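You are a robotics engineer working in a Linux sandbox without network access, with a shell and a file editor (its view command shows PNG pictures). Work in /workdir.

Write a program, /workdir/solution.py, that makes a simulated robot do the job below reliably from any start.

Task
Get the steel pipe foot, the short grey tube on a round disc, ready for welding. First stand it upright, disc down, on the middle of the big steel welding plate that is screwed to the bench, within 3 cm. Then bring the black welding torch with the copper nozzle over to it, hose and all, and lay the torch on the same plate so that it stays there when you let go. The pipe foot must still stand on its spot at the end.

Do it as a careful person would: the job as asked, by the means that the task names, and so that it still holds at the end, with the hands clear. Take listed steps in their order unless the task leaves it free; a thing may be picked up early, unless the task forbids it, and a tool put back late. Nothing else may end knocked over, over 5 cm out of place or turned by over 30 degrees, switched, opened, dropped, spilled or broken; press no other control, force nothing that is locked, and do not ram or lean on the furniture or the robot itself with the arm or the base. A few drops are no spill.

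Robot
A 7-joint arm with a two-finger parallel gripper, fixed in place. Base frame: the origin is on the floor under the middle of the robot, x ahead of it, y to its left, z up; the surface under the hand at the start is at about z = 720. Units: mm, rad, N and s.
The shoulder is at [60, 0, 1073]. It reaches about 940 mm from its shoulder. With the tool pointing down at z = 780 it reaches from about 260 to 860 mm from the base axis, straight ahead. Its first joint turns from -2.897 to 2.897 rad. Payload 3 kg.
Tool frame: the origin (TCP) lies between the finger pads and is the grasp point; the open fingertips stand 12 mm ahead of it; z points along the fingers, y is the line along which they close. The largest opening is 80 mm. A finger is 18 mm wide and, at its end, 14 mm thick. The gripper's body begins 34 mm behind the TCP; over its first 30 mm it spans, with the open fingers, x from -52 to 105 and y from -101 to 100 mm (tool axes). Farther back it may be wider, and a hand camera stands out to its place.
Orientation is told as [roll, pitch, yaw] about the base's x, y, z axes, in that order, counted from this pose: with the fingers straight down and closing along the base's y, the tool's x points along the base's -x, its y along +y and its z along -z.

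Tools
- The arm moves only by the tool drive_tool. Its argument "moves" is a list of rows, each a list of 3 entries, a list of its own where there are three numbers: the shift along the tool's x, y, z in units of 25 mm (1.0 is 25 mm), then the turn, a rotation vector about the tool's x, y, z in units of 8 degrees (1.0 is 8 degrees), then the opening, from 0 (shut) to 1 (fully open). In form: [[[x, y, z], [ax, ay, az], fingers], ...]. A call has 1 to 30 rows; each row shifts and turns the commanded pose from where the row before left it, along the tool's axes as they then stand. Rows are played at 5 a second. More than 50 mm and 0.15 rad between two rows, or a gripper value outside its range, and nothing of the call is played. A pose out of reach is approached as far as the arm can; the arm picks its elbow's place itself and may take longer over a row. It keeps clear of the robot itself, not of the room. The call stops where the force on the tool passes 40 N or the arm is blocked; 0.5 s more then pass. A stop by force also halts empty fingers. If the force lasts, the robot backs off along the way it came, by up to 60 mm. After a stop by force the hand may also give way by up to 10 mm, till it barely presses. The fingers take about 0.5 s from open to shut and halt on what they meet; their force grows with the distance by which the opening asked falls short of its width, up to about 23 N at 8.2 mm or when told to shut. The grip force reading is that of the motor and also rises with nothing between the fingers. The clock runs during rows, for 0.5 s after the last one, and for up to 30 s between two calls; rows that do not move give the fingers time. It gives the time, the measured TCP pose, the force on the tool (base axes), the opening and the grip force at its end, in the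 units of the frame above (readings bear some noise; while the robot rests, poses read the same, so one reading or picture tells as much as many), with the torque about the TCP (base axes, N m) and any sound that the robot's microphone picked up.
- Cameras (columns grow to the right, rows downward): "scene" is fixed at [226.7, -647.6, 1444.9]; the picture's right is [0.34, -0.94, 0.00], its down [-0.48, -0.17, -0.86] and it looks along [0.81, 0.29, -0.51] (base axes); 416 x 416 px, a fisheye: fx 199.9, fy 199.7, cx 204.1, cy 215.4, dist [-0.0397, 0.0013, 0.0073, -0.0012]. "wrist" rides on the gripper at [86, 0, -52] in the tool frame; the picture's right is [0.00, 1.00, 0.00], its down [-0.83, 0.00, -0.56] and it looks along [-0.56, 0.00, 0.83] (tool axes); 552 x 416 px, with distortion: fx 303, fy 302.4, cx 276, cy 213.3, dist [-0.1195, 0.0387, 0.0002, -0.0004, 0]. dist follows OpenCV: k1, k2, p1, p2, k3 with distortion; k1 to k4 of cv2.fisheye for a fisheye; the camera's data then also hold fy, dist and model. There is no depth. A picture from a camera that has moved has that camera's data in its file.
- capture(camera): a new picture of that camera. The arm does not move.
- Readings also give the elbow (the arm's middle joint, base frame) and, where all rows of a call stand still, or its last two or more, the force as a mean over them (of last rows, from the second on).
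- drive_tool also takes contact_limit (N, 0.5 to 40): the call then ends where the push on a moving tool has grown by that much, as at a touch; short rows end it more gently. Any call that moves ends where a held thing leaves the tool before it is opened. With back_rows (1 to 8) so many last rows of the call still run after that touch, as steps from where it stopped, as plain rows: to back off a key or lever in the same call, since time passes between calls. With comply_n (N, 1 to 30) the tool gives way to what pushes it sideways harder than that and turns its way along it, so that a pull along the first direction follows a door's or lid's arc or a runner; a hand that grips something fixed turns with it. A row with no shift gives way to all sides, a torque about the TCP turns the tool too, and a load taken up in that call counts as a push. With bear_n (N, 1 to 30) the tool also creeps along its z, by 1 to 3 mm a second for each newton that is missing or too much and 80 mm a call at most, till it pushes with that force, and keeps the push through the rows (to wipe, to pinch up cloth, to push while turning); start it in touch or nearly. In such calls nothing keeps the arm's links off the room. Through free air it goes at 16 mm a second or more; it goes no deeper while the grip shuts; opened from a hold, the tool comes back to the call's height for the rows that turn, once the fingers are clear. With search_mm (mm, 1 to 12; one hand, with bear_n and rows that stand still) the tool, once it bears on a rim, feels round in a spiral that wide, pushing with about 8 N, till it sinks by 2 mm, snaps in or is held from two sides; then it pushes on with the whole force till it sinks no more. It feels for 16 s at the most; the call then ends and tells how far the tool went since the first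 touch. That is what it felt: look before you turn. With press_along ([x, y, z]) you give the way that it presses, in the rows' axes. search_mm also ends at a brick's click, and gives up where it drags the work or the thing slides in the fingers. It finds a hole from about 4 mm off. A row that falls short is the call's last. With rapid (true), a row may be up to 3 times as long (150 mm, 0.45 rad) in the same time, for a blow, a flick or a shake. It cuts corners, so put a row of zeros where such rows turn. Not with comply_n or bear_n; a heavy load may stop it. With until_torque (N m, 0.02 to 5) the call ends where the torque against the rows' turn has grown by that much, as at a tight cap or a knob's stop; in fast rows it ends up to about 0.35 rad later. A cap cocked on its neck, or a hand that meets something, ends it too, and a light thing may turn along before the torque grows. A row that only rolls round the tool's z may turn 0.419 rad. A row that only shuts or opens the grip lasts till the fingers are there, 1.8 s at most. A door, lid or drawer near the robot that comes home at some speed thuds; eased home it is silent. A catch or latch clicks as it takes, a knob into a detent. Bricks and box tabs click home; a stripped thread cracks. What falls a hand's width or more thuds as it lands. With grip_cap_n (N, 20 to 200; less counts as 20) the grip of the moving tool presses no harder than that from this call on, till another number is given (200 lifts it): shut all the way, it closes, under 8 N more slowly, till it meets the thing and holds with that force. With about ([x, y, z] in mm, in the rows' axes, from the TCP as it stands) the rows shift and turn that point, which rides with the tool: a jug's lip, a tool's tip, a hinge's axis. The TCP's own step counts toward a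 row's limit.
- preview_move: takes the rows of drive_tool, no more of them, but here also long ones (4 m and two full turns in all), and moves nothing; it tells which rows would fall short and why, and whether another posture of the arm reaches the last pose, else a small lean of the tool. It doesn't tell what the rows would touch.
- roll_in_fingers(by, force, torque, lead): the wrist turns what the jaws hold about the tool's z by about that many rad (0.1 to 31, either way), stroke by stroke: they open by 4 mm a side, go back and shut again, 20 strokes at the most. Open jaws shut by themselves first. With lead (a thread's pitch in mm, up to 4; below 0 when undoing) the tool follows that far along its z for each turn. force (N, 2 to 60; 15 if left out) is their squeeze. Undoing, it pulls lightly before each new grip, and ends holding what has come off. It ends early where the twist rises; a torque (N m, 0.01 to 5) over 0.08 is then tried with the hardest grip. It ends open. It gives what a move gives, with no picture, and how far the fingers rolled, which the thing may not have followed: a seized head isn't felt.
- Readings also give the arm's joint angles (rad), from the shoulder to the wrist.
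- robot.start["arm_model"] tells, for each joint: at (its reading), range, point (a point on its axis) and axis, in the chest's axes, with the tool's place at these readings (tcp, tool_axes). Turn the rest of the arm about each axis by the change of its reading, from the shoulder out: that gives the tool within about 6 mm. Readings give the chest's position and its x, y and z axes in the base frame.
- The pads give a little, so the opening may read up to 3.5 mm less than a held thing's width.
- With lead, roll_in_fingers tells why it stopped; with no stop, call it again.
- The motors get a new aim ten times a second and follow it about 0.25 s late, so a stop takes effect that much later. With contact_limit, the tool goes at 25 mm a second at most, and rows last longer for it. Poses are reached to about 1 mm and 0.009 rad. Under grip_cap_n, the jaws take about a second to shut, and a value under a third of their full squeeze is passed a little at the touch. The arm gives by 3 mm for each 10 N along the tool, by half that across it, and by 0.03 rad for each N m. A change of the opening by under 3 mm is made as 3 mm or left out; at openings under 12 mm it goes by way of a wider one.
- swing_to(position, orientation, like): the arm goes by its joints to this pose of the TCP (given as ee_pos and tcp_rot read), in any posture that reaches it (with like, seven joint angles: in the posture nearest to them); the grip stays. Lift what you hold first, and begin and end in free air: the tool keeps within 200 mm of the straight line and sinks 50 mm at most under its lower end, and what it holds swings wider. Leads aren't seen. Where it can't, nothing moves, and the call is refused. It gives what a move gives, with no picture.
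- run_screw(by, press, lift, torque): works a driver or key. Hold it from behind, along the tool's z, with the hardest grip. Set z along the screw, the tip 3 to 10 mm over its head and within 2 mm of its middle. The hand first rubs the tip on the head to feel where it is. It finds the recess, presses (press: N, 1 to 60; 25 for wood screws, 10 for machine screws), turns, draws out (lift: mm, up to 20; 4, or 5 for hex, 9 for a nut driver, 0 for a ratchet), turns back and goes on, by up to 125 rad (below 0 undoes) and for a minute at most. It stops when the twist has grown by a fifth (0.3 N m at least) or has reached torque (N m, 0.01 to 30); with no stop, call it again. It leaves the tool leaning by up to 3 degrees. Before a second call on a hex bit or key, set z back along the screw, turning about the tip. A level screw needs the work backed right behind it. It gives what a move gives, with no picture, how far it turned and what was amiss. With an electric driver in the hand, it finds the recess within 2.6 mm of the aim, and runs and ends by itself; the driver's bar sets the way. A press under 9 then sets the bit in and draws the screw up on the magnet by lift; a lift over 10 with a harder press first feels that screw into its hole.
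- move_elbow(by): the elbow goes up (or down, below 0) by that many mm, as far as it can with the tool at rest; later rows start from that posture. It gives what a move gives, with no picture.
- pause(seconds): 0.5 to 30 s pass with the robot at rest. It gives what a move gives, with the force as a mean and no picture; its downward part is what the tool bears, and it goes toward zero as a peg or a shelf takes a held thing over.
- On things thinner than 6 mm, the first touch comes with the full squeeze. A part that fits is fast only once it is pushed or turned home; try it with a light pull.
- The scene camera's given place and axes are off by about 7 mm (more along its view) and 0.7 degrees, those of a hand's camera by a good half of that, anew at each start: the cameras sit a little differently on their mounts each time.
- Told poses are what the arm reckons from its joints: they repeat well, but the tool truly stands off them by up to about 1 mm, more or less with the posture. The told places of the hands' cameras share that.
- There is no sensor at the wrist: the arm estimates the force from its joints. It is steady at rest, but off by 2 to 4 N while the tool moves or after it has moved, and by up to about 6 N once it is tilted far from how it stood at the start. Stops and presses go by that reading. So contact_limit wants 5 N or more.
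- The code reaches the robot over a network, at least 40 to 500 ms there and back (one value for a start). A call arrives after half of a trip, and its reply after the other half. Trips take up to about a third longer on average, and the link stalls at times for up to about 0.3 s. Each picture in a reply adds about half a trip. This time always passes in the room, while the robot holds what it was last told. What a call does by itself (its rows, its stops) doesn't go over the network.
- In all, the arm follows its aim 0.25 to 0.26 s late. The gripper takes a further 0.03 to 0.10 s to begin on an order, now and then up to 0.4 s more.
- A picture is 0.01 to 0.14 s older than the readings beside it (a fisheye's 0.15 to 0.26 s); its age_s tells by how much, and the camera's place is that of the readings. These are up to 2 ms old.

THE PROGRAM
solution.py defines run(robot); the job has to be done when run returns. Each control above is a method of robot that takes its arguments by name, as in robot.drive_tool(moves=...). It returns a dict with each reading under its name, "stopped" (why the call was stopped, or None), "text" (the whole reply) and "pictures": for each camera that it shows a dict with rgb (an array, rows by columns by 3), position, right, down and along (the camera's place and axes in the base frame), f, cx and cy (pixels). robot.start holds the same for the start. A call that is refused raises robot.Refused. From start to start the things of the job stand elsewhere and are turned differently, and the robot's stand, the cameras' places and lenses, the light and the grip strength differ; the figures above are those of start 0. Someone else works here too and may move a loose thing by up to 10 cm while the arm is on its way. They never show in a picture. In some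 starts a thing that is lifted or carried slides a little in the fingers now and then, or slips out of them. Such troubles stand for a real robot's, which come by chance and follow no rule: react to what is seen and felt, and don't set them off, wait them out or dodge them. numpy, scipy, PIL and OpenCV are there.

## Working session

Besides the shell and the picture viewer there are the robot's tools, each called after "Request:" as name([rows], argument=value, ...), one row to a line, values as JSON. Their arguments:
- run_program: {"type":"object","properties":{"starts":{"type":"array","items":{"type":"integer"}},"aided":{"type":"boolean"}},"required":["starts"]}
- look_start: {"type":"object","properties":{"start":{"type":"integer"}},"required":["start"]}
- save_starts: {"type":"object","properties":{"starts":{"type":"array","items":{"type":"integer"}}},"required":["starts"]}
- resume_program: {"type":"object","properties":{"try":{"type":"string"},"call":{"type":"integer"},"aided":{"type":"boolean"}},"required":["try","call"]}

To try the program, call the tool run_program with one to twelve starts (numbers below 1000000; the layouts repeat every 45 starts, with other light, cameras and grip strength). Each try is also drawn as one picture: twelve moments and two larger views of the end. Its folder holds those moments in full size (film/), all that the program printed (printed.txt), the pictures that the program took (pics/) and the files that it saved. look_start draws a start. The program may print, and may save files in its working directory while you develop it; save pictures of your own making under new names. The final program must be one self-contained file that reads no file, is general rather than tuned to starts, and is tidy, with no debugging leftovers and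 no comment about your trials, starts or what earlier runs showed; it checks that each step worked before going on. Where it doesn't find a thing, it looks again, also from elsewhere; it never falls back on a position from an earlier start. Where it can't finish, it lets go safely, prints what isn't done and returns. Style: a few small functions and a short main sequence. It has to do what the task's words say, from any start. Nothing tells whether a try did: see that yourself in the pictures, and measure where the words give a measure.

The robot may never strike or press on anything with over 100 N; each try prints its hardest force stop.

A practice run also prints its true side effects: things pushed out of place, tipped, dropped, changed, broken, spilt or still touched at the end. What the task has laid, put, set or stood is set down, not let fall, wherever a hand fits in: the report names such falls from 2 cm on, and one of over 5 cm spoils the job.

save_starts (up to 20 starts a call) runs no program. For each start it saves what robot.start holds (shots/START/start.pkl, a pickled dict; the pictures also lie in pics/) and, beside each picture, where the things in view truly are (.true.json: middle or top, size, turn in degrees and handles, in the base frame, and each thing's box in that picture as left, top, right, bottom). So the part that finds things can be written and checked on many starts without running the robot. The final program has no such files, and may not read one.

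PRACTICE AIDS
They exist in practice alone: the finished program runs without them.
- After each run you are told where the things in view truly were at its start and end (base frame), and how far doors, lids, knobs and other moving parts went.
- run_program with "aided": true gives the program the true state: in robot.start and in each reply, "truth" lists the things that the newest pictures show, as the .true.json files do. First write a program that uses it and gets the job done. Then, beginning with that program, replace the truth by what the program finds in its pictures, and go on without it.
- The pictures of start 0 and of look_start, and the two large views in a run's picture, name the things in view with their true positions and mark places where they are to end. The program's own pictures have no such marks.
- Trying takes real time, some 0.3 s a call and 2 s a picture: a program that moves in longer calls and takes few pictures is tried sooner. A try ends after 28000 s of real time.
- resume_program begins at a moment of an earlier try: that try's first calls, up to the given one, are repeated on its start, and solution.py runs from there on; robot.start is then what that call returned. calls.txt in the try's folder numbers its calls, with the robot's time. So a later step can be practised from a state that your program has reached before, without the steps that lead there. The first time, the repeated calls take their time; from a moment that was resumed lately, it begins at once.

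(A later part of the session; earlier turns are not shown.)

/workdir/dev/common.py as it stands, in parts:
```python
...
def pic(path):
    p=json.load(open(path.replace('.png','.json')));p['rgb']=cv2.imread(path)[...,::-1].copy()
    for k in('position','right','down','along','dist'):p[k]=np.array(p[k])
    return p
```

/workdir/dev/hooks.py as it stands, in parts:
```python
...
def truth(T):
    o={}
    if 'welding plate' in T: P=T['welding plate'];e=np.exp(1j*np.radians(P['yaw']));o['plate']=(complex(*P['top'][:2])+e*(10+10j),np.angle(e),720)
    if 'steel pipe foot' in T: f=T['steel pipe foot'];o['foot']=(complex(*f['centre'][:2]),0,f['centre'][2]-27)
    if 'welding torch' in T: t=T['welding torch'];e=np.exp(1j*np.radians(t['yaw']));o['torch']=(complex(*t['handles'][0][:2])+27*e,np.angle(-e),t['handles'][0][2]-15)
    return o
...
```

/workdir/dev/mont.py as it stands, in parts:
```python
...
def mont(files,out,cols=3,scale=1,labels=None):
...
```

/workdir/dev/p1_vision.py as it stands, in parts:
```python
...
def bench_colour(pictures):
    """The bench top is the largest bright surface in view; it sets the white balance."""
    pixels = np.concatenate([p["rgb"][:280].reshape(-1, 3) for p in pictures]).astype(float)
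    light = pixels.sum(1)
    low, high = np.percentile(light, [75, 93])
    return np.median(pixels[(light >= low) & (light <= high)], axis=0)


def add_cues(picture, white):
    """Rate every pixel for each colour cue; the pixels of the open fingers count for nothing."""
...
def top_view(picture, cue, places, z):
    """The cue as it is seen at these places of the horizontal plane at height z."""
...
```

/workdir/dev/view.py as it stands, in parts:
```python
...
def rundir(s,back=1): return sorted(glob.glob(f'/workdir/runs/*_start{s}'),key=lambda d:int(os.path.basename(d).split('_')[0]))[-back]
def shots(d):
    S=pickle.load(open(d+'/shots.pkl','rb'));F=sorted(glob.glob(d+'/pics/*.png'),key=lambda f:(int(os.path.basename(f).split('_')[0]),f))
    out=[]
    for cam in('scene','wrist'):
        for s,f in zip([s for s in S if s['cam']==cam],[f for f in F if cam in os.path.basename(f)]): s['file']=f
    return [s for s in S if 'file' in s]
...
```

Request:
run_program(starts=[21,38,42,10,29,34], aided=true)

```text
start 21: the program ran to its end; ended at 334 s after 145 calls; force stops 0; side effects: none; picture: runs/022_start21/film.png
truly, at the start (base frame, mm): steel pipe foot middle [308.0, 247.0, 747.0], turned -119.0 degrees; welding plate top [467.0, 594.0, 732.0], turned -45.0 degrees; welding torch middle [745.0, 227.0, 744.0], turned -30.0 degrees
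truly, at the end (base frame, mm): steel pipe foot middle [480.0, 594.0, 759.0], turned -109.0 degrees; welding plate top [467.0, 594.0, 732.0], turned -45.0 degrees; welding torch middle [723.0, 220.0, 744.0], turned -27.0 degrees
truly, parts that move: drive wheel turns from 0 (shut) to 360 (open) degrees: 0 at the start, 0 to 0 on the way, 0 at the end; welder power switch turns from 0 (shut) to 90 (open) degrees: 90 at the start, 90 to 90 on the way, 90 at the end; current dial turns from -60 (shut) to 60 (open) degrees: 0 at the start, 0 to 0 on the way, 0 at the end; torch trigger slides from 0 (shut) to 5 (open) mm: -0 at the start, -0 to -0 on the way, -0 at the end; bench grinder start button slides from 0 (shut) to 5 (open) mm: -0 at the start, -0 to -0 on the way, -0 at the end; bench grinder stop button slides from 0 (shut) to 5 (open) mm: -0 at the start, -0 to -0 on the way, -0 at the end; spool lid turns from 0 (shut) to 100 (open) degrees: -0 at the start, -0 to -0 on the way, -0 at the end
Not done: the torch does not lie on the plate.

start 38: the program ran to its end; ended at 288 s after 138 calls; force stops 0; side effects: none; picture: runs/022_start38/film.png
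truly, at the start (base frame, mm): steel pipe foot middle [482.0, 347.0, 747.0], turned -36.0 degrees; welding plate top [502.0, 700.0, 732.0], turned -45.0 degrees; welding torch middle [786.0, 317.0, 734.0], turned 119.0 degrees
truly, at the end (base frame, mm): steel pipe foot middle [516.0, 699.0, 759.0], turned -19.0 degrees; welding plate top [502.0, 700.0, 732.0], turned -45.0 degrees; welding torch middle [786.0, 317.0, 734.0], turned 119.0 degrees; torch hose middle [824.0, 132.0, 760.0]; bench grinder stop button middle [894.0, 339.0, 765.0], slid to -0.0 (shut 0.0, open 5.0); bench grinder start button middle [863.0, 370.0, 765.0], slid to -0.0 (shut 0.0, open 5.0); torch trigger middle [769.0, 331.0, 735.0], slid to -0.0 (shut 0.0, open 5.0); drive wheel middle [859.0, 485.0, 850.0], turned to 0.0 degrees (shut 0.0, open 360.0); earth lead middle [905.0, 322.0, 728.0]; welder power switch middle [1050.0, 123.0, 841.0], turned to 90.0 degrees (shut 0.0, open 90.0); current dial middle [1092.0, 81.0, 910.0], turned to 0.0 degrees (shut -60.0, open 60.0); trigger mode switch middle [1126.0, 46.0, 841.0], turned to 0.0 degrees (shut 0.0, open 90.0); spool lid middle [1215.0, 204.0, 993.0], turned to -0.0 degrees (shut 0.0, open 100.0); bench belt grinder plug middle [1151.0, 430.0, 830.0], turned -45.0 degrees
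truly, parts that move: drive wheel turns from 0 (shut) to 360 (open) degrees: 0 at the start, 0 to 0 on the way, 0 at the end; bench grinder start button slides from 0 (shut) to 5 (open) mm: -0 at the start, -0 to -0 on the way, -0 at the end; torch trigger slides from 0 (shut) to 5 (open) mm: -0 at the start, -0 to -0 on the way, -0 at the end; bench grinder stop button slides from 0 (shut) to 5 (open) mm: -0 at the start, -0 to -0 on the way, -0 at the end; spool lid turns from 0 (shut) to 100 (open) degrees: -0 at the start, -0 to -0 on the way, -0 at the end; welder power switch turns from 0 (shut) to 90 (open) degrees: 90 at the start, 90 to 90 on the way, 90 at the end; current dial turns from -60 (shut) to 60 (open) degrees: 0 at the start, 0 to 0 on the way, 0 at the end; trigger mode switch turns from 0 (shut) to 90 (open) degrees: 0 at the start, 0 to 0 on the way, 0 at the end
Not done: the torch does not lie on the plate.

start 42: the program ran to its end; ended at 413 s after 272 calls; force stops 0; side effects: none; picture: runs/022_start42/film.png
truly, at the start (base frame, mm): steel pipe foot middle [455.0, 262.0, 747.0], turned -39.0 degrees; welding plate top [650.0, 340.0, 732.0], turned -90.0 degrees; welding torch middle [546.0, -304.0, 735.0], turned -25.0 degrees; pliers middle [652.0, 577.0, 728.0], turned 5.0 degrees
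truly, at the end (base frame, mm): steel pipe foot middle [693.0, 189.0, 759.0], turned -60.0 degrees; welding torch middle [624.0, 272.0, 781.0], turned 165.0 degrees
truly, parts that move: drive wheel turns from 0 (shut) to 360 (open) degrees: 0 at the start, 0 to 0 on the way, 0 at the end; torch trigger slides from 0 (shut) to 5 (open) mm: -0 at the start, -0 to -0 on the way, -0 at the end; welder power switch turns from 0 (shut) to 90 (open) degrees: 90 at the start, 90 to 90 on the way, 90 at the end; bench grinder stop button slides from 0 (shut) to 5 (open) mm: -0 at the start, -0 to -0 on the way, -0 at the end; bench grinder start button slides from 0 (shut) to 5 (open) mm: -0 at the start, -0 to -0 on the way, -0 at the end; spool lid turns from 0 (shut) to 100 (open) degrees: -0 at the start, -0 to -0 on the way, -0 at the end; trigger mode switch turns from 0 (shut) to 90 (open) degrees: 0 at the start, 0 to 0 on the way, 0 at the end; upper bench drawer slides from 0 (shut) to 360 (open) mm: 0 at the start, 0 to 0 on the way, 0 at the end
Not done: the pipe foot has left the plate's middle.

start 10: the program ran to its end; ended at 169 s after 101 calls; force stops 0; side effects: none; picture: runs/022_start10/film.png
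truly, at the start (base frame, mm): steel pipe foot middle [499.0, 356.0, 747.0], turned 125.0 degrees; welding plate top [502.0, 629.0, 732.0], turned -45.0 degrees; welding torch middle [724.0, 140.0, 735.0], turned 93.0 degrees; torch hose middle [728.0, -3.0, 753.0]; torch trigger middle [714.0, 160.0, 735.0], slid to -0.0 (shut 0.0, open 5.0)
truly, at the end (base frame, mm): steel pipe foot middle [522.0, 628.0, 759.0], turned 140.0 degrees; welding plate top [502.0, 629.0, 732.0], turned -45.0 degrees; welding torch middle [578.0, 496.0, 776.0], turned 169.0 degrees
truly, parts that move: torch trigger slides from 0 (shut) to 5 (open) mm: -0 at the start, -0 to -0 on the way, -0 at the end; drive wheel turns from 0 (shut) to 360 (open) degrees: 0 at the start, 0 to 0 on the way, 0 at the end; bench grinder start button slides from 0 (shut) to 5 (open) mm: -0 at the start, -0 to -0 on the way, -0 at the end; bench grinder stop button slides from 0 (shut) to 5 (open) mm: -0 at the start, -0 to -0 on the way, -0 at the end

start 29: the program ran to its end; ended at 106 s after 62 calls; force stops 0; side effects: none; picture: runs/022_start29/film.png
truly, at the start (base frame, mm): steel pipe foot middle [394.0, 196.0, 747.0], turned -177.0 degrees; welding plate top [502.0, 629.0, 732.0], turned -45.0 degrees; welding torch middle [775.0, 45.0, 757.0], turned 82.0 degrees; torch hose middle [728.0, 86.0, 742.0]
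truly, at the end (base frame, mm): steel pipe foot middle [523.0, 627.0, 759.0], turned -153.0 degrees; welding plate top [502.0, 629.0, 732.0], turned -45.0 degrees; welding torch middle [592.0, 489.0, 774.0], turned 175.0 degrees
truly, parts that move: torch trigger slides from 0 (shut) to 5 (open) mm: -0 at the start, -0 to -0 on the way, -0 at the end; drive wheel turns from 0 (shut) to 360 (open) degrees: 0 at the start, 0 to 0 on the way, 0 at the end; bench grinder start button slides from 0 (shut) to 5 (open) mm: -0 at the start, -0 to -0 on the way, -0 at the end; bench grinder stop button slides from 0 (shut) to 5 (open) mm: -0 at the start, -0 to -0 on the way, -0 at the end

start 34: the program ran to its end; ended at 141 s after 76 calls; force stops 0; side effects: none; picture: runs/022_start34/film.png
truly, at the start (base frame, mm): steel pipe foot middle [484.0, 380.0, 747.0], turned 56.0 degrees; welding plate top [467.0, 665.0, 732.0], turned -45.0 degrees; welding torch middle [616.0, 159.0, 735.0], turned 65.0 degrees
truly, at the end (base frame, mm): welding torch middle [463.0, 594.0, 742.0], turned 9.0 degrees
truly, parts that move: drive wheel turns from 0 (shut) to 360 (open) degrees: 0 at the start, 0 to 0 on the way, 0 at the end; torch trigger slides from 0 (shut) to 5 (open) mm: -0 at the start, -0 to -0 on the way, -0 at the end; bench grinder start button slides from 0 (shut) to 5 (open) mm: -0 at the start, -0 to -0 on the way, -0 at the end; bench grinder stop button slides from 0 (shut) to 5 (open) mm: -0 at the start, -0 to -0 on the way, -0 at the end
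```

```bash
cd /workdir/dev; ./res 21 38 42 10 29 34
```

```text
== 21: margin -338 [grip (511,-24) z726 t15 tilt3 centre (446,-73) foot (-1,-1)];cover 0.95;slipped Missed (333,-118) 738 [grip (513,-24) z725 t15 tilt6 centre (447,-72) foot (-1,-1)];margin -334 [grip (510,-22) z726 t15 tilt3 centre (445,-70) foot (-1,-1)];cover 0.99;slipped Missed (325,-109) 738 [grip (510,-22) z725 t13 tilt6 centre (443,-68) foot (-1,-1)];margin -338 [grip (510,-22) z725 t13 tilt3 centre (443,-68) foot (-1,-1)];cover 0.91;slipped Missed (328,-107) 738 [grip (510,-21) z725 t14 tilt6 centre (444,-68) foot (-1,-1)];margin -340 [grip (510,-23) z726 t14 tilt3 centre (444,-69) foot (-1,-1)];cover 0.88;slipped Missed (331,-112) 739 [grip (514,-22) z725 t14 tilt6 centre (447,-69) foot (-1,-1)];margin -342 [grip (513,-22) z726 t15 tilt3 centre (447,-70) foot (-1,-1)];cover 0.89;slipped Missed (334,-112) 739 [grip (515,-22) z726 t15 tilt5 centre (449,-70) foot (-1,-1)];margin -336 [grip (513,-21) z725 t14 tilt3 centre (447,-68) foot (-1,-1)];cover 0.96;slipped Missed (327,-106) 738 [grip (512,-20) z725 t13 tilt6 centre (445,-66) foot (-1,-1)];margin -339 [grip (512,-20) z725 t13 tilt3 centre (445,-66) foot (-1,-1)];cover 0.85;slipped Missed (327,-102) 738 [grip (511,-19) z725 t13 tilt6 centre (444,-65) foot (-1,-1)];margin -338 [grip (511,-19) z725 t12 tilt3 centre (443,-63) foot (-1,-1)];cover 0.85;slipped Missed (324,-99) 738 [grip (511,-18) z725 t12 tilt6 centre (443,-62) foot (-1,-1)];margin -338 [grip (511,-19) z725 t12 tilt2 centre (443,-63) foot (-1,-1)];cover 0.86;slipped Missed (324,-98) 738 [grip (511,-17) z725 t12 tilt6 centre (443,-62) foot (-1,-1)];margin -342 [grip (515,-20) z725 t13 tilt3 centre (447,-66) foot (-1,-1)];cover 0.88;slipped Missed (331,-105) 738 [grip (515,-19) z725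 t13 tilt5 centre (448,-65) foot (-1,-1)];margin -343 [grip (514,-17) z725 t12 tilt2 centre (445,-62) foot (-1,-1)];cover 0.82;slipped Missed (330,-157) 740 [grip (500,-47) z726 t21 tilt6 centre (440,-102) foot (-1,-1)];margin -326 [grip (498,-44) z726 t19 tilt4 centre (436,-97) foot (-1,-1)];cover 0.96;slipped Missed (325,-150) 738 [grip (500,-43) z725 t19 tilt5 centre (438,-96) foot (-1,-1)];END [grip (499,-42) z725 t18 tilt4 centre (435,-93) foot (-1,-1)];rag (-2,3) 197x197 a5;
== 38: margin -313 [grip (381,-88) z721 t164 tilt5 centre (462,-80) foot (1,-1)];cover 0.71;slipped Blocked (523,-119) 903 [grip (381,-88) z721 t164 tilt5 centre (462,-80) foot (1,-1)];margin -315 [grip (381,-88) z721 t164 tilt5 centre (462,-80) foot (1,-1)];cover 0.72;slipped Blocked (522,-119) 920 [grip (381,-88) z721 t164 tilt5 centre (462,-80) foot (1,-1)];margin -314 [grip (381,-88) z721 t164 tilt5 centre (462,-80) foot (1,-1)];cover 0.62;slipped Blocked (518,-119) 923 [grip (381,-88) z721 t164 tilt5 centre (462,-80) foot (1,-1)];margin -314 [grip (381,-88) z721 t164 tilt5 centre (462,-80) foot (1,-1)];cover 0.66;slipped Blocked (519,-118) 919 [grip (381,-88) z721 t164 tilt5 centre (462,-80) foot (1,-1)];margin -314 [grip (381,-88) z721 t164 tilt5 centre (462,-80) foot (1,-1)];cover 0.79;slipped Blocked (524,-119) 908 [grip (381,-88) z721 t164 tilt5 centre (462,-80) foot (1,-1)];margin -313 [grip (381,-88) z721 t164 tilt5 centre (462,-80) foot (1,-1)];cover 0.67;slipped Blocked (525,-118) 908 [grip (381,-88) z721 t164 tilt5 centre (462,-80) foot (1,-1)];margin -312 [grip (381,-88) z721 t164 tilt5 centre (462,-80) foot (1,-1)];cover 0.68;slipped Blocked (533,-118) 893 [grip (381,-88) z721 t164 tilt5 centre (462,-80) foot (1,-1)];margin -314 [grip (381,-88) z721 t164 tilt5 centre (462,-80) foot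 (1,-1)];cover 0.65;slipped Blocked (520,-119) 919 [grip (381,-88) z721 t164 tilt5 centre (462,-80) foot (1,-1)];margin -311 [grip (381,-88) z721 t164 tilt5 centre (462,-80) foot (1,-1)];cover 0.62;slipped Blocked (531,-118) 897 [grip (381,-88) z721 t164 tilt5 centre (462,-80) foot (1,-1)];margin -314 [grip (381,-88) z721 t164 tilt5 centre (462,-80) foot (1,-1)];cover 0.73;slipped Blocked (528,-117) 902 [grip (381,-88) z721 t164 tilt5 centre (462,-80) foot (1,-1)];margin -313 [grip (381,-88) z721 t164 tilt5 centre (462,-80) foot (1,-1)];cover 0.68;slipped Blocked (525,-119) 908 [grip (381,-88) z721 t164 tilt5 centre (462,-80) foot (1,-1)];margin -313 [grip (381,-88) z721 t164 tilt5 centre (462,-80) foot (1,-1)];cover 0.72;slipped Blocked (524,-119) 908 [grip (381,-88) z721 t164 tilt5 centre (462,-80) foot (1,-1)];END [grip (381,-88) z721 t164 tilt5 centre (462,-80) foot (1,-1)];rag (-49,63) 153x76 a-43;
== 42: margin -480 [grip (639,-33) z720 t65 centre (634,-114) foot (-3,2)];cover 0.42;slipped Missed (648,-39) 789 [grip (645,-34) z720 t71 centre (648,-116) foot (-3,2)];margin -494 [grip (635,-32) z720 t77 centre (647,-112) foot (-3,2)];cover 0.29;easy False 11.1 (440,-154);drawn 7.6;slipped Missed (-85,-363) 862 [grip (113,-362) z727 t-105 tilt66 centre (122,-286) foot (-3,2)];margin -455 [grip (522,-179) z727 t156 tilt59 centre (598,-197) foot (-3,2)];cover 0.03;easy False 4.6 (110,-115);drawn 4.1;laid (51,-117) 745 t -105 0.46 -0.13 29.9 [grip (50,-114) z737 t-106 tilt90 centre (70,-39) foot (141,33)];margin 11.5 [grip (47,-112) z738 t-105 tilt72 centre (58,-36) foot (141,33)];END [grip (47,-112) z738 t-105 tilt72 centre (58,-36) foot (141,33)];rag (-8,6) 191x198 a3;
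== 10: margin -360 [grip (437,-173) z721 t133 tilt4 centre (510,-208) foot (5,3)];cover 0.00;easy True 1.6 (50,-113);laid (51,-117) 749 t 172 2.7 0.17 33.8 [grip (59,-113) t172 centre (138,-95) foot (5,3)];margin -2.2 [grip (70,-122) z740 t-175 tilt44 centre (143,-94) foot (5,3)];cover 0.29;easy False 0.63 (68,-133);drawn 1.6;laid (85,-117) 744 t -148 1.1 0.03 33.8 [grip (85,-111) z741 t-148 tilt66 centre (143,-60) foot (5,3)];margin 9.8 [grip (86,-110) z740 t-146 tilt46 centre (138,-50) foot (5,3)];END [grip (86,-110) z740 t-146 tilt46 centre (138,-50) foot (5,3)];rag (-49,46) 201x183 a-23;
== 29: margin -442 [grip (530,-185) z727 t127 tilt32 centre (596,-230) foot (6,3)];cover 0.01;easy True 1.5 (60,-117);laid (93,-117) 745 t -140 0.42 0.16 37.2 [grip (106,-109) z738 t-138 tilt17 centre (143,-37) foot (6,3)];margin 2.9 [grip (109,-112) z739 t-140 tilt41 centre (153,-45) foot (6,3)];END [grip (109,-112) z739 t-140 tilt41 centre (153,-45) foot (6,3)];rag (-0,6) 204x202 a11;
== 34: margin -306 [grip (399,-201) z720 t110 centre (453,-262) foot (-2,-0)];cover 0.00;easy True 0.16 (96,21);laid (61,18) 753 t 52 1.4 -0.05 33.8 [grip (58,18) z737 t52 centre (35,-60) foot (-2,-0)];margin 57 [grip (60,15) z737 t54 tilt21 centre (37,-63) foot (-2,-0)];END [grip (60,15) z737 t54 tilt21 centre (37,-63) foot (-2,-0)];rag (-66,39) 198x195 a-18;
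```

```bash
cd /workdir/dev; cat > ends.py <<'E'
from view import *
ims=[];L=[]
for s in sys.argv[1:]:
    S=[x for x in shots(rundir(s)) if x['cam']=='wrist']
    ims+=[S[-3]['file'],S[-1]['file']];L+=[s,s]
mont(ims,'t.png',4,.72,L)
E
python3 ends.py 42 10 29 34 38 3; ls ../runs/022_start42/film
```

```text
00_0s.png
01_25s.png
02_45s.png
03_71s.png
04_97s.png
05_122s.png
06_149s.png
07_185s.png
08_231s.png
09_294s.png
10_348s.png
11_413s.png
```

View /workdir/dev/t.png

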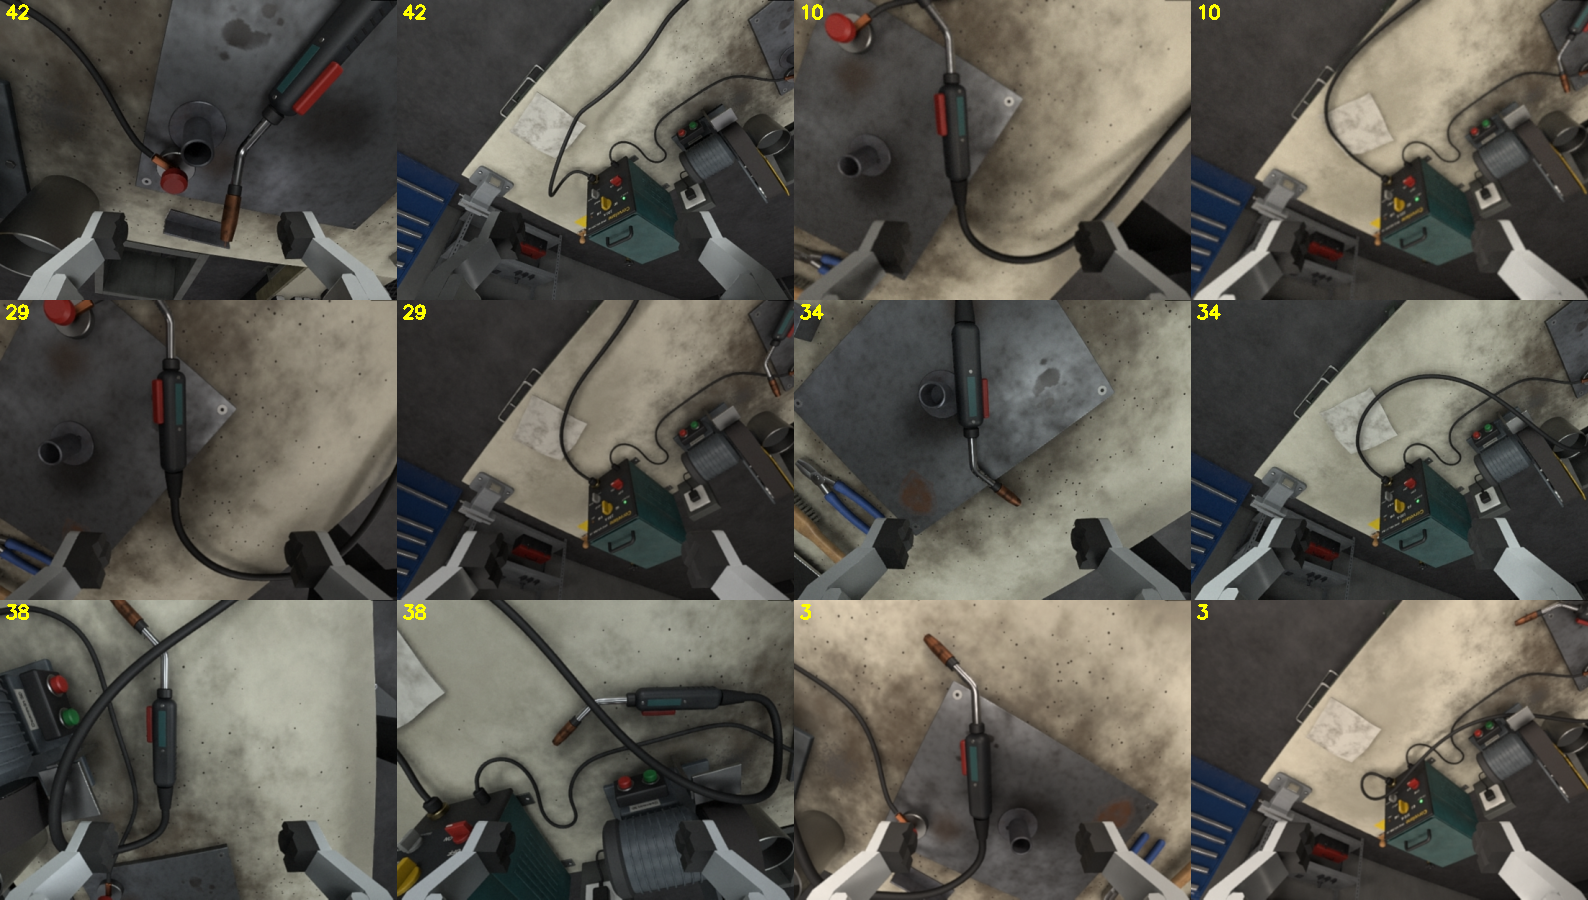

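```bash
cd /workdir/dev; cat > steps <<'E'
#!/bin/bash
d=$(ls -d /workdir/runs/*_start$1 | sort -V | tail -1); grep "DETAIL step\|RESULT easy\|RESULT laid\|RESULT slipped" $d/log.txt | sed -n "${2:-1},${3:-40}p" | sed 's/DETAIL step //;s/ gap 3[34].*//;s/drag //;s/twist //;s/RESULT //;s/\[.*//' | tr '\n' ';'; echo
E
chmod +x steps; n=$(grep -n "RESULT cover" ../runs/022_start21/log.txt | head -1 | cut -d: -f1); ./lg 21 $((n+1)) $((n+6)) | cut -c1-170;  ./steps 21 1 30| cut -c1-900; ./steps 42 1 70; grep -n " F \[" ../runs/022_start42/log.txt | awk '{print $1,$(NF-3),$(NF-2)}' | uniq -f1 | tail -8; ./steps 34 1 20; ./steps 10 1 14
```

```text
56s   [629,272,980] [0,0,17] F [-0.1,0.0,0.0] M [0.12,-0.13,-0.02] g 79.8 q7 0.515   | T [802,229,741] -30 3 F [480,594,759] 0
58s   [627,272,861] [0,0,17] F [0.3,0.0,0.1] M [0.06,0.09,-0.08] g 79.8 q7 0.599   | T [802,229,741] -30 3 F [480,594,759] 0
63s   [629,271,739] [0,0,17] F [-0.3,0.5,1.5] M [0.14,-0.08,0.04] g 79.8 q7 0.688   | T [802,229,741] -30 3 F [480,594,759] 0
65s   [629,272,738] [0,0,17] F [-0.2,0.2,-1.1] M [0.11,-0.06,-0.14] g 0 q7 0.688   | T [804,228,740] -30 6 F [480,594,759] 0
RESULT slipped Missed (333,-118) 738 [grip (513,-24) z725 t15 tilt6 centre (447,-72) foot (-1,-1) tilt0]
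66s   [630,272,739] [0,0,17] F [1.2,0.2,0.2] M [-0.04,0.1,-0.06] g 80.1 q7 0.688   | T [803,231,741] -30 3 F [480,594,759] 0
slipped Missed (333,-118) 738 ;slipped Missed (325,-109) 738 ;slipped Missed (328,-107) 738 ;slipped Missed (331,-112) 739 ;slipped Missed (334,-112) 739 ;slipped Missed (327,-106) 738 ;slipped Missed (327,-102) 738 ;slipped Missed (324,-99) 738 ;slipped Missed (324,-98) 738 ;slipped Missed (331,-105) 738 ;(330,-157) 740 t 18 -1.1 0.12 gap 0.00;slipped Missed (330,-157) 740 ;slipped Missed (325,-150) 738 ;
slipped Missed (648,-39) 789 ;(631,-93) 791 t 80 -0.94 0.02;(615,-152) 790 t 82 1.9 0.09;(616,-154) 790 t 86 -0.74 0.00;(557,-153) 791 t 86 1.1 0.14;(497,-154) 793 t 92 -1.4 -0.05;(440,-154) 795 t 88 11.1 -0.66;easy False 11.1 (440,-154);(436,-153) 855 t 73 1.2 0.21;(438,-155) 915 t 82 2.7 0.26;(440,-154) 975 t 94 0.86 0.19;(440,-153) 999 t 103 2.6 0.04;(398,-196) 1000 t 105 3.4 0.34;(356,-239) 1000 t 121 3.1 0.30;(313,-282) 999 t 135 3.5 0.31;(272,-325) 999 t 149 6.1 0.49;(229,-367) 1000 t 167 4.3 0.38;(199,-399) 1000 t -177 0.26 0.02;(140,-401) 998 t -175 5.5 0.73;(81,-399) 998 t -158 6.2 0.62;(21,-399) 996 t -141 6.8 0.56;(-39,-398) 998 t -124 5.5 0.48;(-98,-400) 998 t -107 7.9 0.34;(-101,-400) 1000 t -92 6.5 -0.09;(-117,-399) 942 t -95 7.9 0.02;(-127,-399) 911 t -95 6.3 0.32 gap 35.1;(-127,-399) 910 t -94 7.4 0.31 gap 35.1;(-127,-399) 909 t -94 7.9 0.31 gap 35.1;(-127,-399) 908 t -94 7.3 0.15 gap 35.2;(-127,-398) 907 t -94 7.5 0.16 gap 35.3;(-127,-398) 905 t -93 7.7 0.22 gap 35.4;(-127,-399) 905 t -93 8.1 0.22 gap 35.4;(-127,-399) 904 t -93 8.4 0.18 gap 35.5;(-127,-398) 903 t -93 8.8 0.25 gap 35.5;(-127,-398) 902 t -93 8.3 0.24 gap 35.6;(-126,-398) 900 t -92 8.6 0.23 gap 35.6;(-126,-398) 899 t -92 8.6 0.18 gap 35.7;(-126,-398) 898 t -92 8.8 0.11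 gap 35.7;(-127,-398) 897 t -92 8.8 0.18 gap 35.7;(-127,-398) 896 t -92 8.2 0.23 gap 35.8;(-126,-398) 895 t -92 8.2 0.20 gap 35.8;(-127,-398) 894 t -91 8.4 0.27 gap 35.9;(-126,-397) 892 t -91 8.2 0.12 gap 35.9;(-127,-397) 891 t -91 8.4 0.35 gap 36.0;(-126,-398) 890 t -91 8.8 0.18 gap 36.1;(-126,-397) 889 t -91 8.7 0.18 gap 36.1;(-126,-397) 887 t -90 8.1 0.14 gap 36.1;(-126,-397) 887 t -90 8.3 0.27 gap 36.1;(-127,-397) 886 t -90 7.6 0.35 gap 36.2;(-85,-363) 862 t -75 -0.94 -0.09 gap 0.00;slipped Missed (-85,-363) 862 ;(492,-139) 790 t 156 3.1 0.15 gap 31.9;(488,-130) 790 t 163 1.4 0.01 gap 31.9;(428,-131) 792 t 163 -0.84 0.04 gap 31.9;(368,-130) 794 t 165 -0.34 0.12 gap 31.9;(308,-130) 797 t 171 1.2 0.14 gap 31.9;(249,-130) 798 t 176 3.2 0.24 gap 31.9;(229,-130) 800 t -173 1.7 0.08 gap 31.9;(170,-123) 804 t -169 1.6 0.25 gap 31.9;(110,-115) 808 t -158 4.6 0.30 gap 31.8;easy False 4.6 (110,-115);(110,-116) 868 t -144 2.3 0.26 gap 31.8;(110,-116) 928 t -133 1.4 0.16 gap 30.3;(111,-115) 988 t -126 3.0 0.11 gap 30.2;(110,-115) 1000 t -121 3.2 0.01 gap 30.2;(127,-172) 1000 t -121 1.5 0.26 gap 30.2;(146,-230) 1000 t -109 -0.74 -0.02 gap 30.2;(165,-287) 1000 t -110 1.4 0.03 gap 30.2;(182,-344) 1000 t -109 1.5 0.07 gap 30.2;(200,-399) 1000 t -107 -2.6 -0.23 gap 29.9;
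1:0s [455, 262,
15:27s [454, 264,
16:28s [453, 264,
17:31s [662, 333,
281:247s [699, 240,
284:248s [693, 189,
(373,-149) 789 t 108 -0.26 -0.03;(370,-149) 790 t 106 1.0 0.06;(311,-150) 795 t 109 1.2 -0.13;(251,-149) 799 t 102 1.5 -0.10;(231,-152) 800 t 98 2.0 -0.11;(186,-114) 803 t 93 2.8 -0.24;(141,-73) 808 t 82 2.5 -0.02;(115,-19) 810 t 81 2.2 -0.31;(96,21) 812 t 66 0.16 -0.20;easy True 0.16 (96,21);(75,21) 800 t 60 -0.05 -0.09;(63,18) 785 t 57 0.80 -0.19;(62,18) 772 t 53 2.1 -0.05;(60,18) 760 t 52 2.1 -0.00;laid (61,18) 753 t 52 1.4 -0.05 33.8 ;
(403,-130) 791 t 136 1.6 0.12;(342,-131) 794 t 141 0.96 0.13;(282,-130) 797 t 147 0.89 0.04;(231,-130) 800 t 149 1.5 0.07;(172,-121) 804 t 152 2.2 0.03;(113,-111) 807 t 153 1.4 0.15;(54,-106) 812 t 160 3.2 0.14;(50,-113) 813 t 167 1.6 -0.00;easy True 1.6 (50,-113);(51,-117) 800 t 166 1.6 0.04;(51,-117) 786 t 167 1.3 0.09;(51,-117) 772 t 169 2.1 0.16;(50,-118) 760 t 172 2.7 0.08;laid (51,-117) 749 t 172 2.7 0.17 33.8 ;
```

```bash
cd /workdir/dev; ./lg 42 277 286 | cut -c1-200; grep -n "^1[0-9]*s.* \[0, -8, \|stopped" ../runs/022_start42/log.txt | grep -v "changed by" | sed -n '1,3p' | cut -c1-260; n=$(grep -n "step (-127,-399) 909" ../runs/022_start42/log.txt | cut -d: -f1); ./lg 42 $((n-7)) $n | grep -v DETAIL | cut -c1-200; python3 - <<'E'
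from view import *
import glob
F=sorted(glob.glob('/workdir/runs/022_start42/film/*'));S=[x for x in shots(rundir(42)) if x['cam']=='wrist']
mont([S[9]['file'],S[10]['file'],F[3],F[4],F[5],F[8]],'t.png',3,.9)
E
```

```text
DETAIL step (9,-217) 809 t -65 drag 0.96 twist -0.15 gap 29.9
246s   [449,292,790] [0,-1,-162] F [-1.9,0.8,-3.9] M [-0.38,0.17,-0.36] g 29.9 q7 -1.944   | T [478,302,787] -162 90 F [662,333,759] 0
DETAIL step (40,-212) 790 t -72 drag -0.84 twist -0.29 gap 29.9
DETAIL berth -72 (141,-117) clear 24.9 margin 13.0
247s   [490,248,800] [0,-1,-176] F [-0.3,-0.5,-6.4] M [-0.14,0.37,-0.34] g 29.9 q7 -1.84   | T [520,251,796] -176 90 F [699,240,759] 0
DETAIL step (84,-171) 800 t -86 drag 0.46 twist -0.27 gap 29.9
DETAIL berth -86 (99,-117) clear 23.6 margin 13.0
248s   [543,233,811] [0,0,172] F [-1.5,0.0,-5.2] M [-0.16,0.08,-0.13] g 29.9 q7 -1.735   | T [573,229,808] 172 90 F [693,189,759] 0
DETAIL step (99,-117) 811 t -98 drag -0.04 twist -0.06 gap 29.9
DETAIL berth -98 (75,-117) clear 14.8 margin 13.0
34:63s  drive_tool [622, -316, 789] [9, -8, -23] F [-0.7, -1.7, -1.3] M [0.08, 0.0, -0.07] g 0.0 q7 -0.688 stopped in row 4: the held thing left the tool; the commanded pose is   | T [600, -306, 735] -19.0 0 F [662, 333, 759] 0
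73:100s  drive_tool [379, 19, 999] [0, -8, 45] F [-0.7, -3.5, -7.5] M [0.22, -0.53, 0.23] g 33.9 q7 -0.424   | T [358, -2, 980] 45.0 10 F [662, 333, 759] 0
75:101s  drive_tool [336, 60, 999] [0, -8, 60] F [3.1, -6.1, -8.1] M [0.57, -0.09, 0.41] g 33.8 q7 -0.538   | T [322, 35, 976] 60.0 12 F [662, 333, 759] 0
114s   [262,450,942] [0,-8,175] F [1.8,-7.9,-7.0] M [0.74,0.21,-0.06] g 34.7 q7 -1.234   | T [265,452,895] 178 62 F [662,333,759] 0
115s   [262,459,911] [0,-8,175] F [2.2,-6.3,-6.4] M [0.89,-0.11,0.24] g 35.1 q7 -1.164   | T [273,464,867] -175 51 F [662,333,759] 0
116s   [262,459,910] [-1,-7,176] F [1.9,-7.4,-4.8] M [0.88,-0.12,0.23] g 35.1 q7 -1.169   | T [273,464,866] -175 51 F [662,333,759] 0
117s   [262,459,909] [-1,-7,176] F [1.6,-7.9,-4.0] M [1.07,-0.07,0.23] g 35.1 q7 -1.169   | T [273,464,865] -175 51 F [662,333,759] 0
```

View /workdir/dev/t.png

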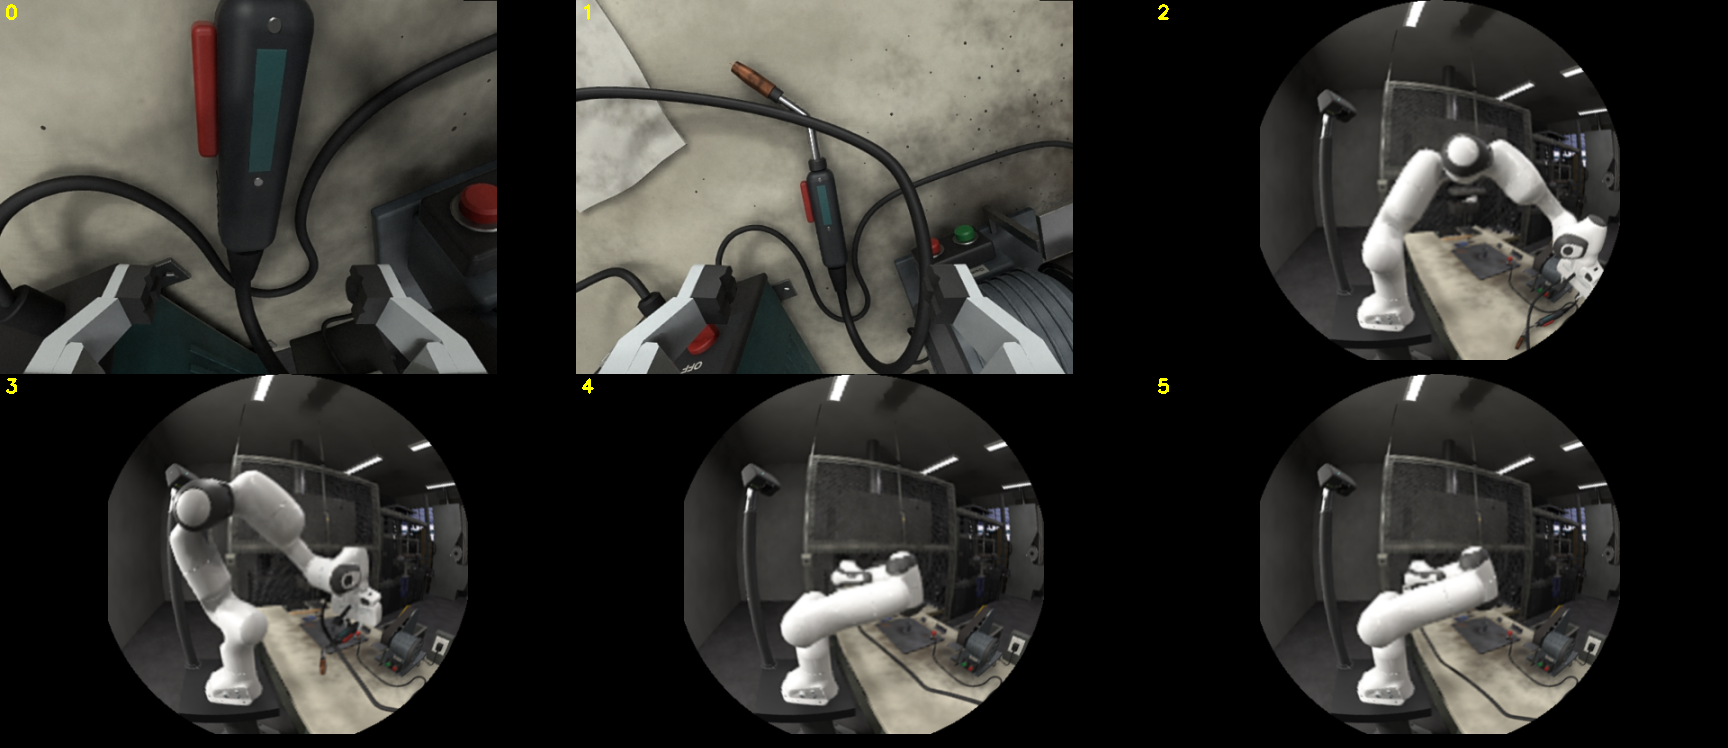

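```bash
cd /workdir/dev; python3 - <<'E'
from view import *
import p1_vision as V,hooks
for s in (21,38,42,3,8):
    S=[x for x in shots(rundir(s)) if x['cam']=='wrist'];white=V.bench_colour([pic(x['file']) for x in S[1:4]]);o=[]
    for x in S[7:]:
        if not 940<x['last']['ee_pos'][2]<1000 or len(o)>4: continue
        tr=hooks.truth(x['truth']);at,turn,z=tr['torch'];O,b,_=tr['plate']
        if ((at-O)/np.exp(1j*b)).real<300 or abs(complex(*x['last']['ee_pos'][:2])-at)>200: continue
        p=V.add_cues(pic(x['file']),white);r=[]
        for lo,hi in((35,71),(40,81)):
            patch=np.arange(-30,31,10)[:,None]+1j*np.arange(lo,hi,5)
            r.append('%.2f'%max(V.top_view(p,'dark',at+k*patch*np.exp(1j*turn),720).mean() for k in(1,-1)))
        o.append('/'.join(r))
    print(s,o)
E
```

```text
21 ['0.96/0.96', '0.97/0.97', '0.98/0.98', '0.95/0.94', '0.95/0.96']
38 ['0.70/0.73', '0.72/0.75', '0.62/0.65', '0.66/0.69', '0.79/0.81']
42 ['0.51/0.41', '0.38/0.33', '0.05/0.04']
3 ['0.49/0.54']
8 ['0.06/0.02']
```

```bash
cd /workdir/dev; python3 - <<'E'
from view import *
import p1_vision as V,hooks
for s in (21,38,42,3,8):
    S=[x for x in shots(rundir(s)) if x['cam']=='wrist'];white=V.bench_colour([pic(x['file']) for x in S[1:4]]);o=[]
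    for x in S[7:]:
        if not 940<x['last']['ee_pos'][2]<1000 or len(o)>4: continue
        tr=hooks.truth(x['truth']);at,turn,z=tr['torch'];O,b,_=tr['plate']
        if ((at-O)/np.exp(1j*b)).real<300 or abs(complex(*x['last']['ee_pos'][:2])-at)>200: continue
        p=V.add_cues(pic(x['file']),white);r=[]
        for cue,lo,hi in(('grey',35,71),('grey',40,81),('shade',35,71)):
            patch=np.arange(-30,31,10)[:,None]+1j*np.arange(lo,hi,5)
            r.append('%.2f'%max(V.top_view(p,cue,at+k*patch*np.exp(1j*turn),720).mean() for k in(1,-1)))
        o.append('/'.join(r))
    print(s,o)
E
```

```text
21 ['0.37/0.52/1.36', '0.35/0.48/1.48', '0.42/0.58/1.44', '0.46/0.62/1.27', '0.40/0.55/1.35']
38 ['0.14/0.14/0.91', '0.12/0.13/0.93', '0.13/0.14/0.82', '0.12/0.13/0.86', '0.12/0.13/1.00']
42 ['0.08/0.08/0.78', '0.08/0.05/0.65', '0.00/0.00/0.30']
3 ['0.02/0.04/0.69']
8 ['0.00/0.00/0.27']
```

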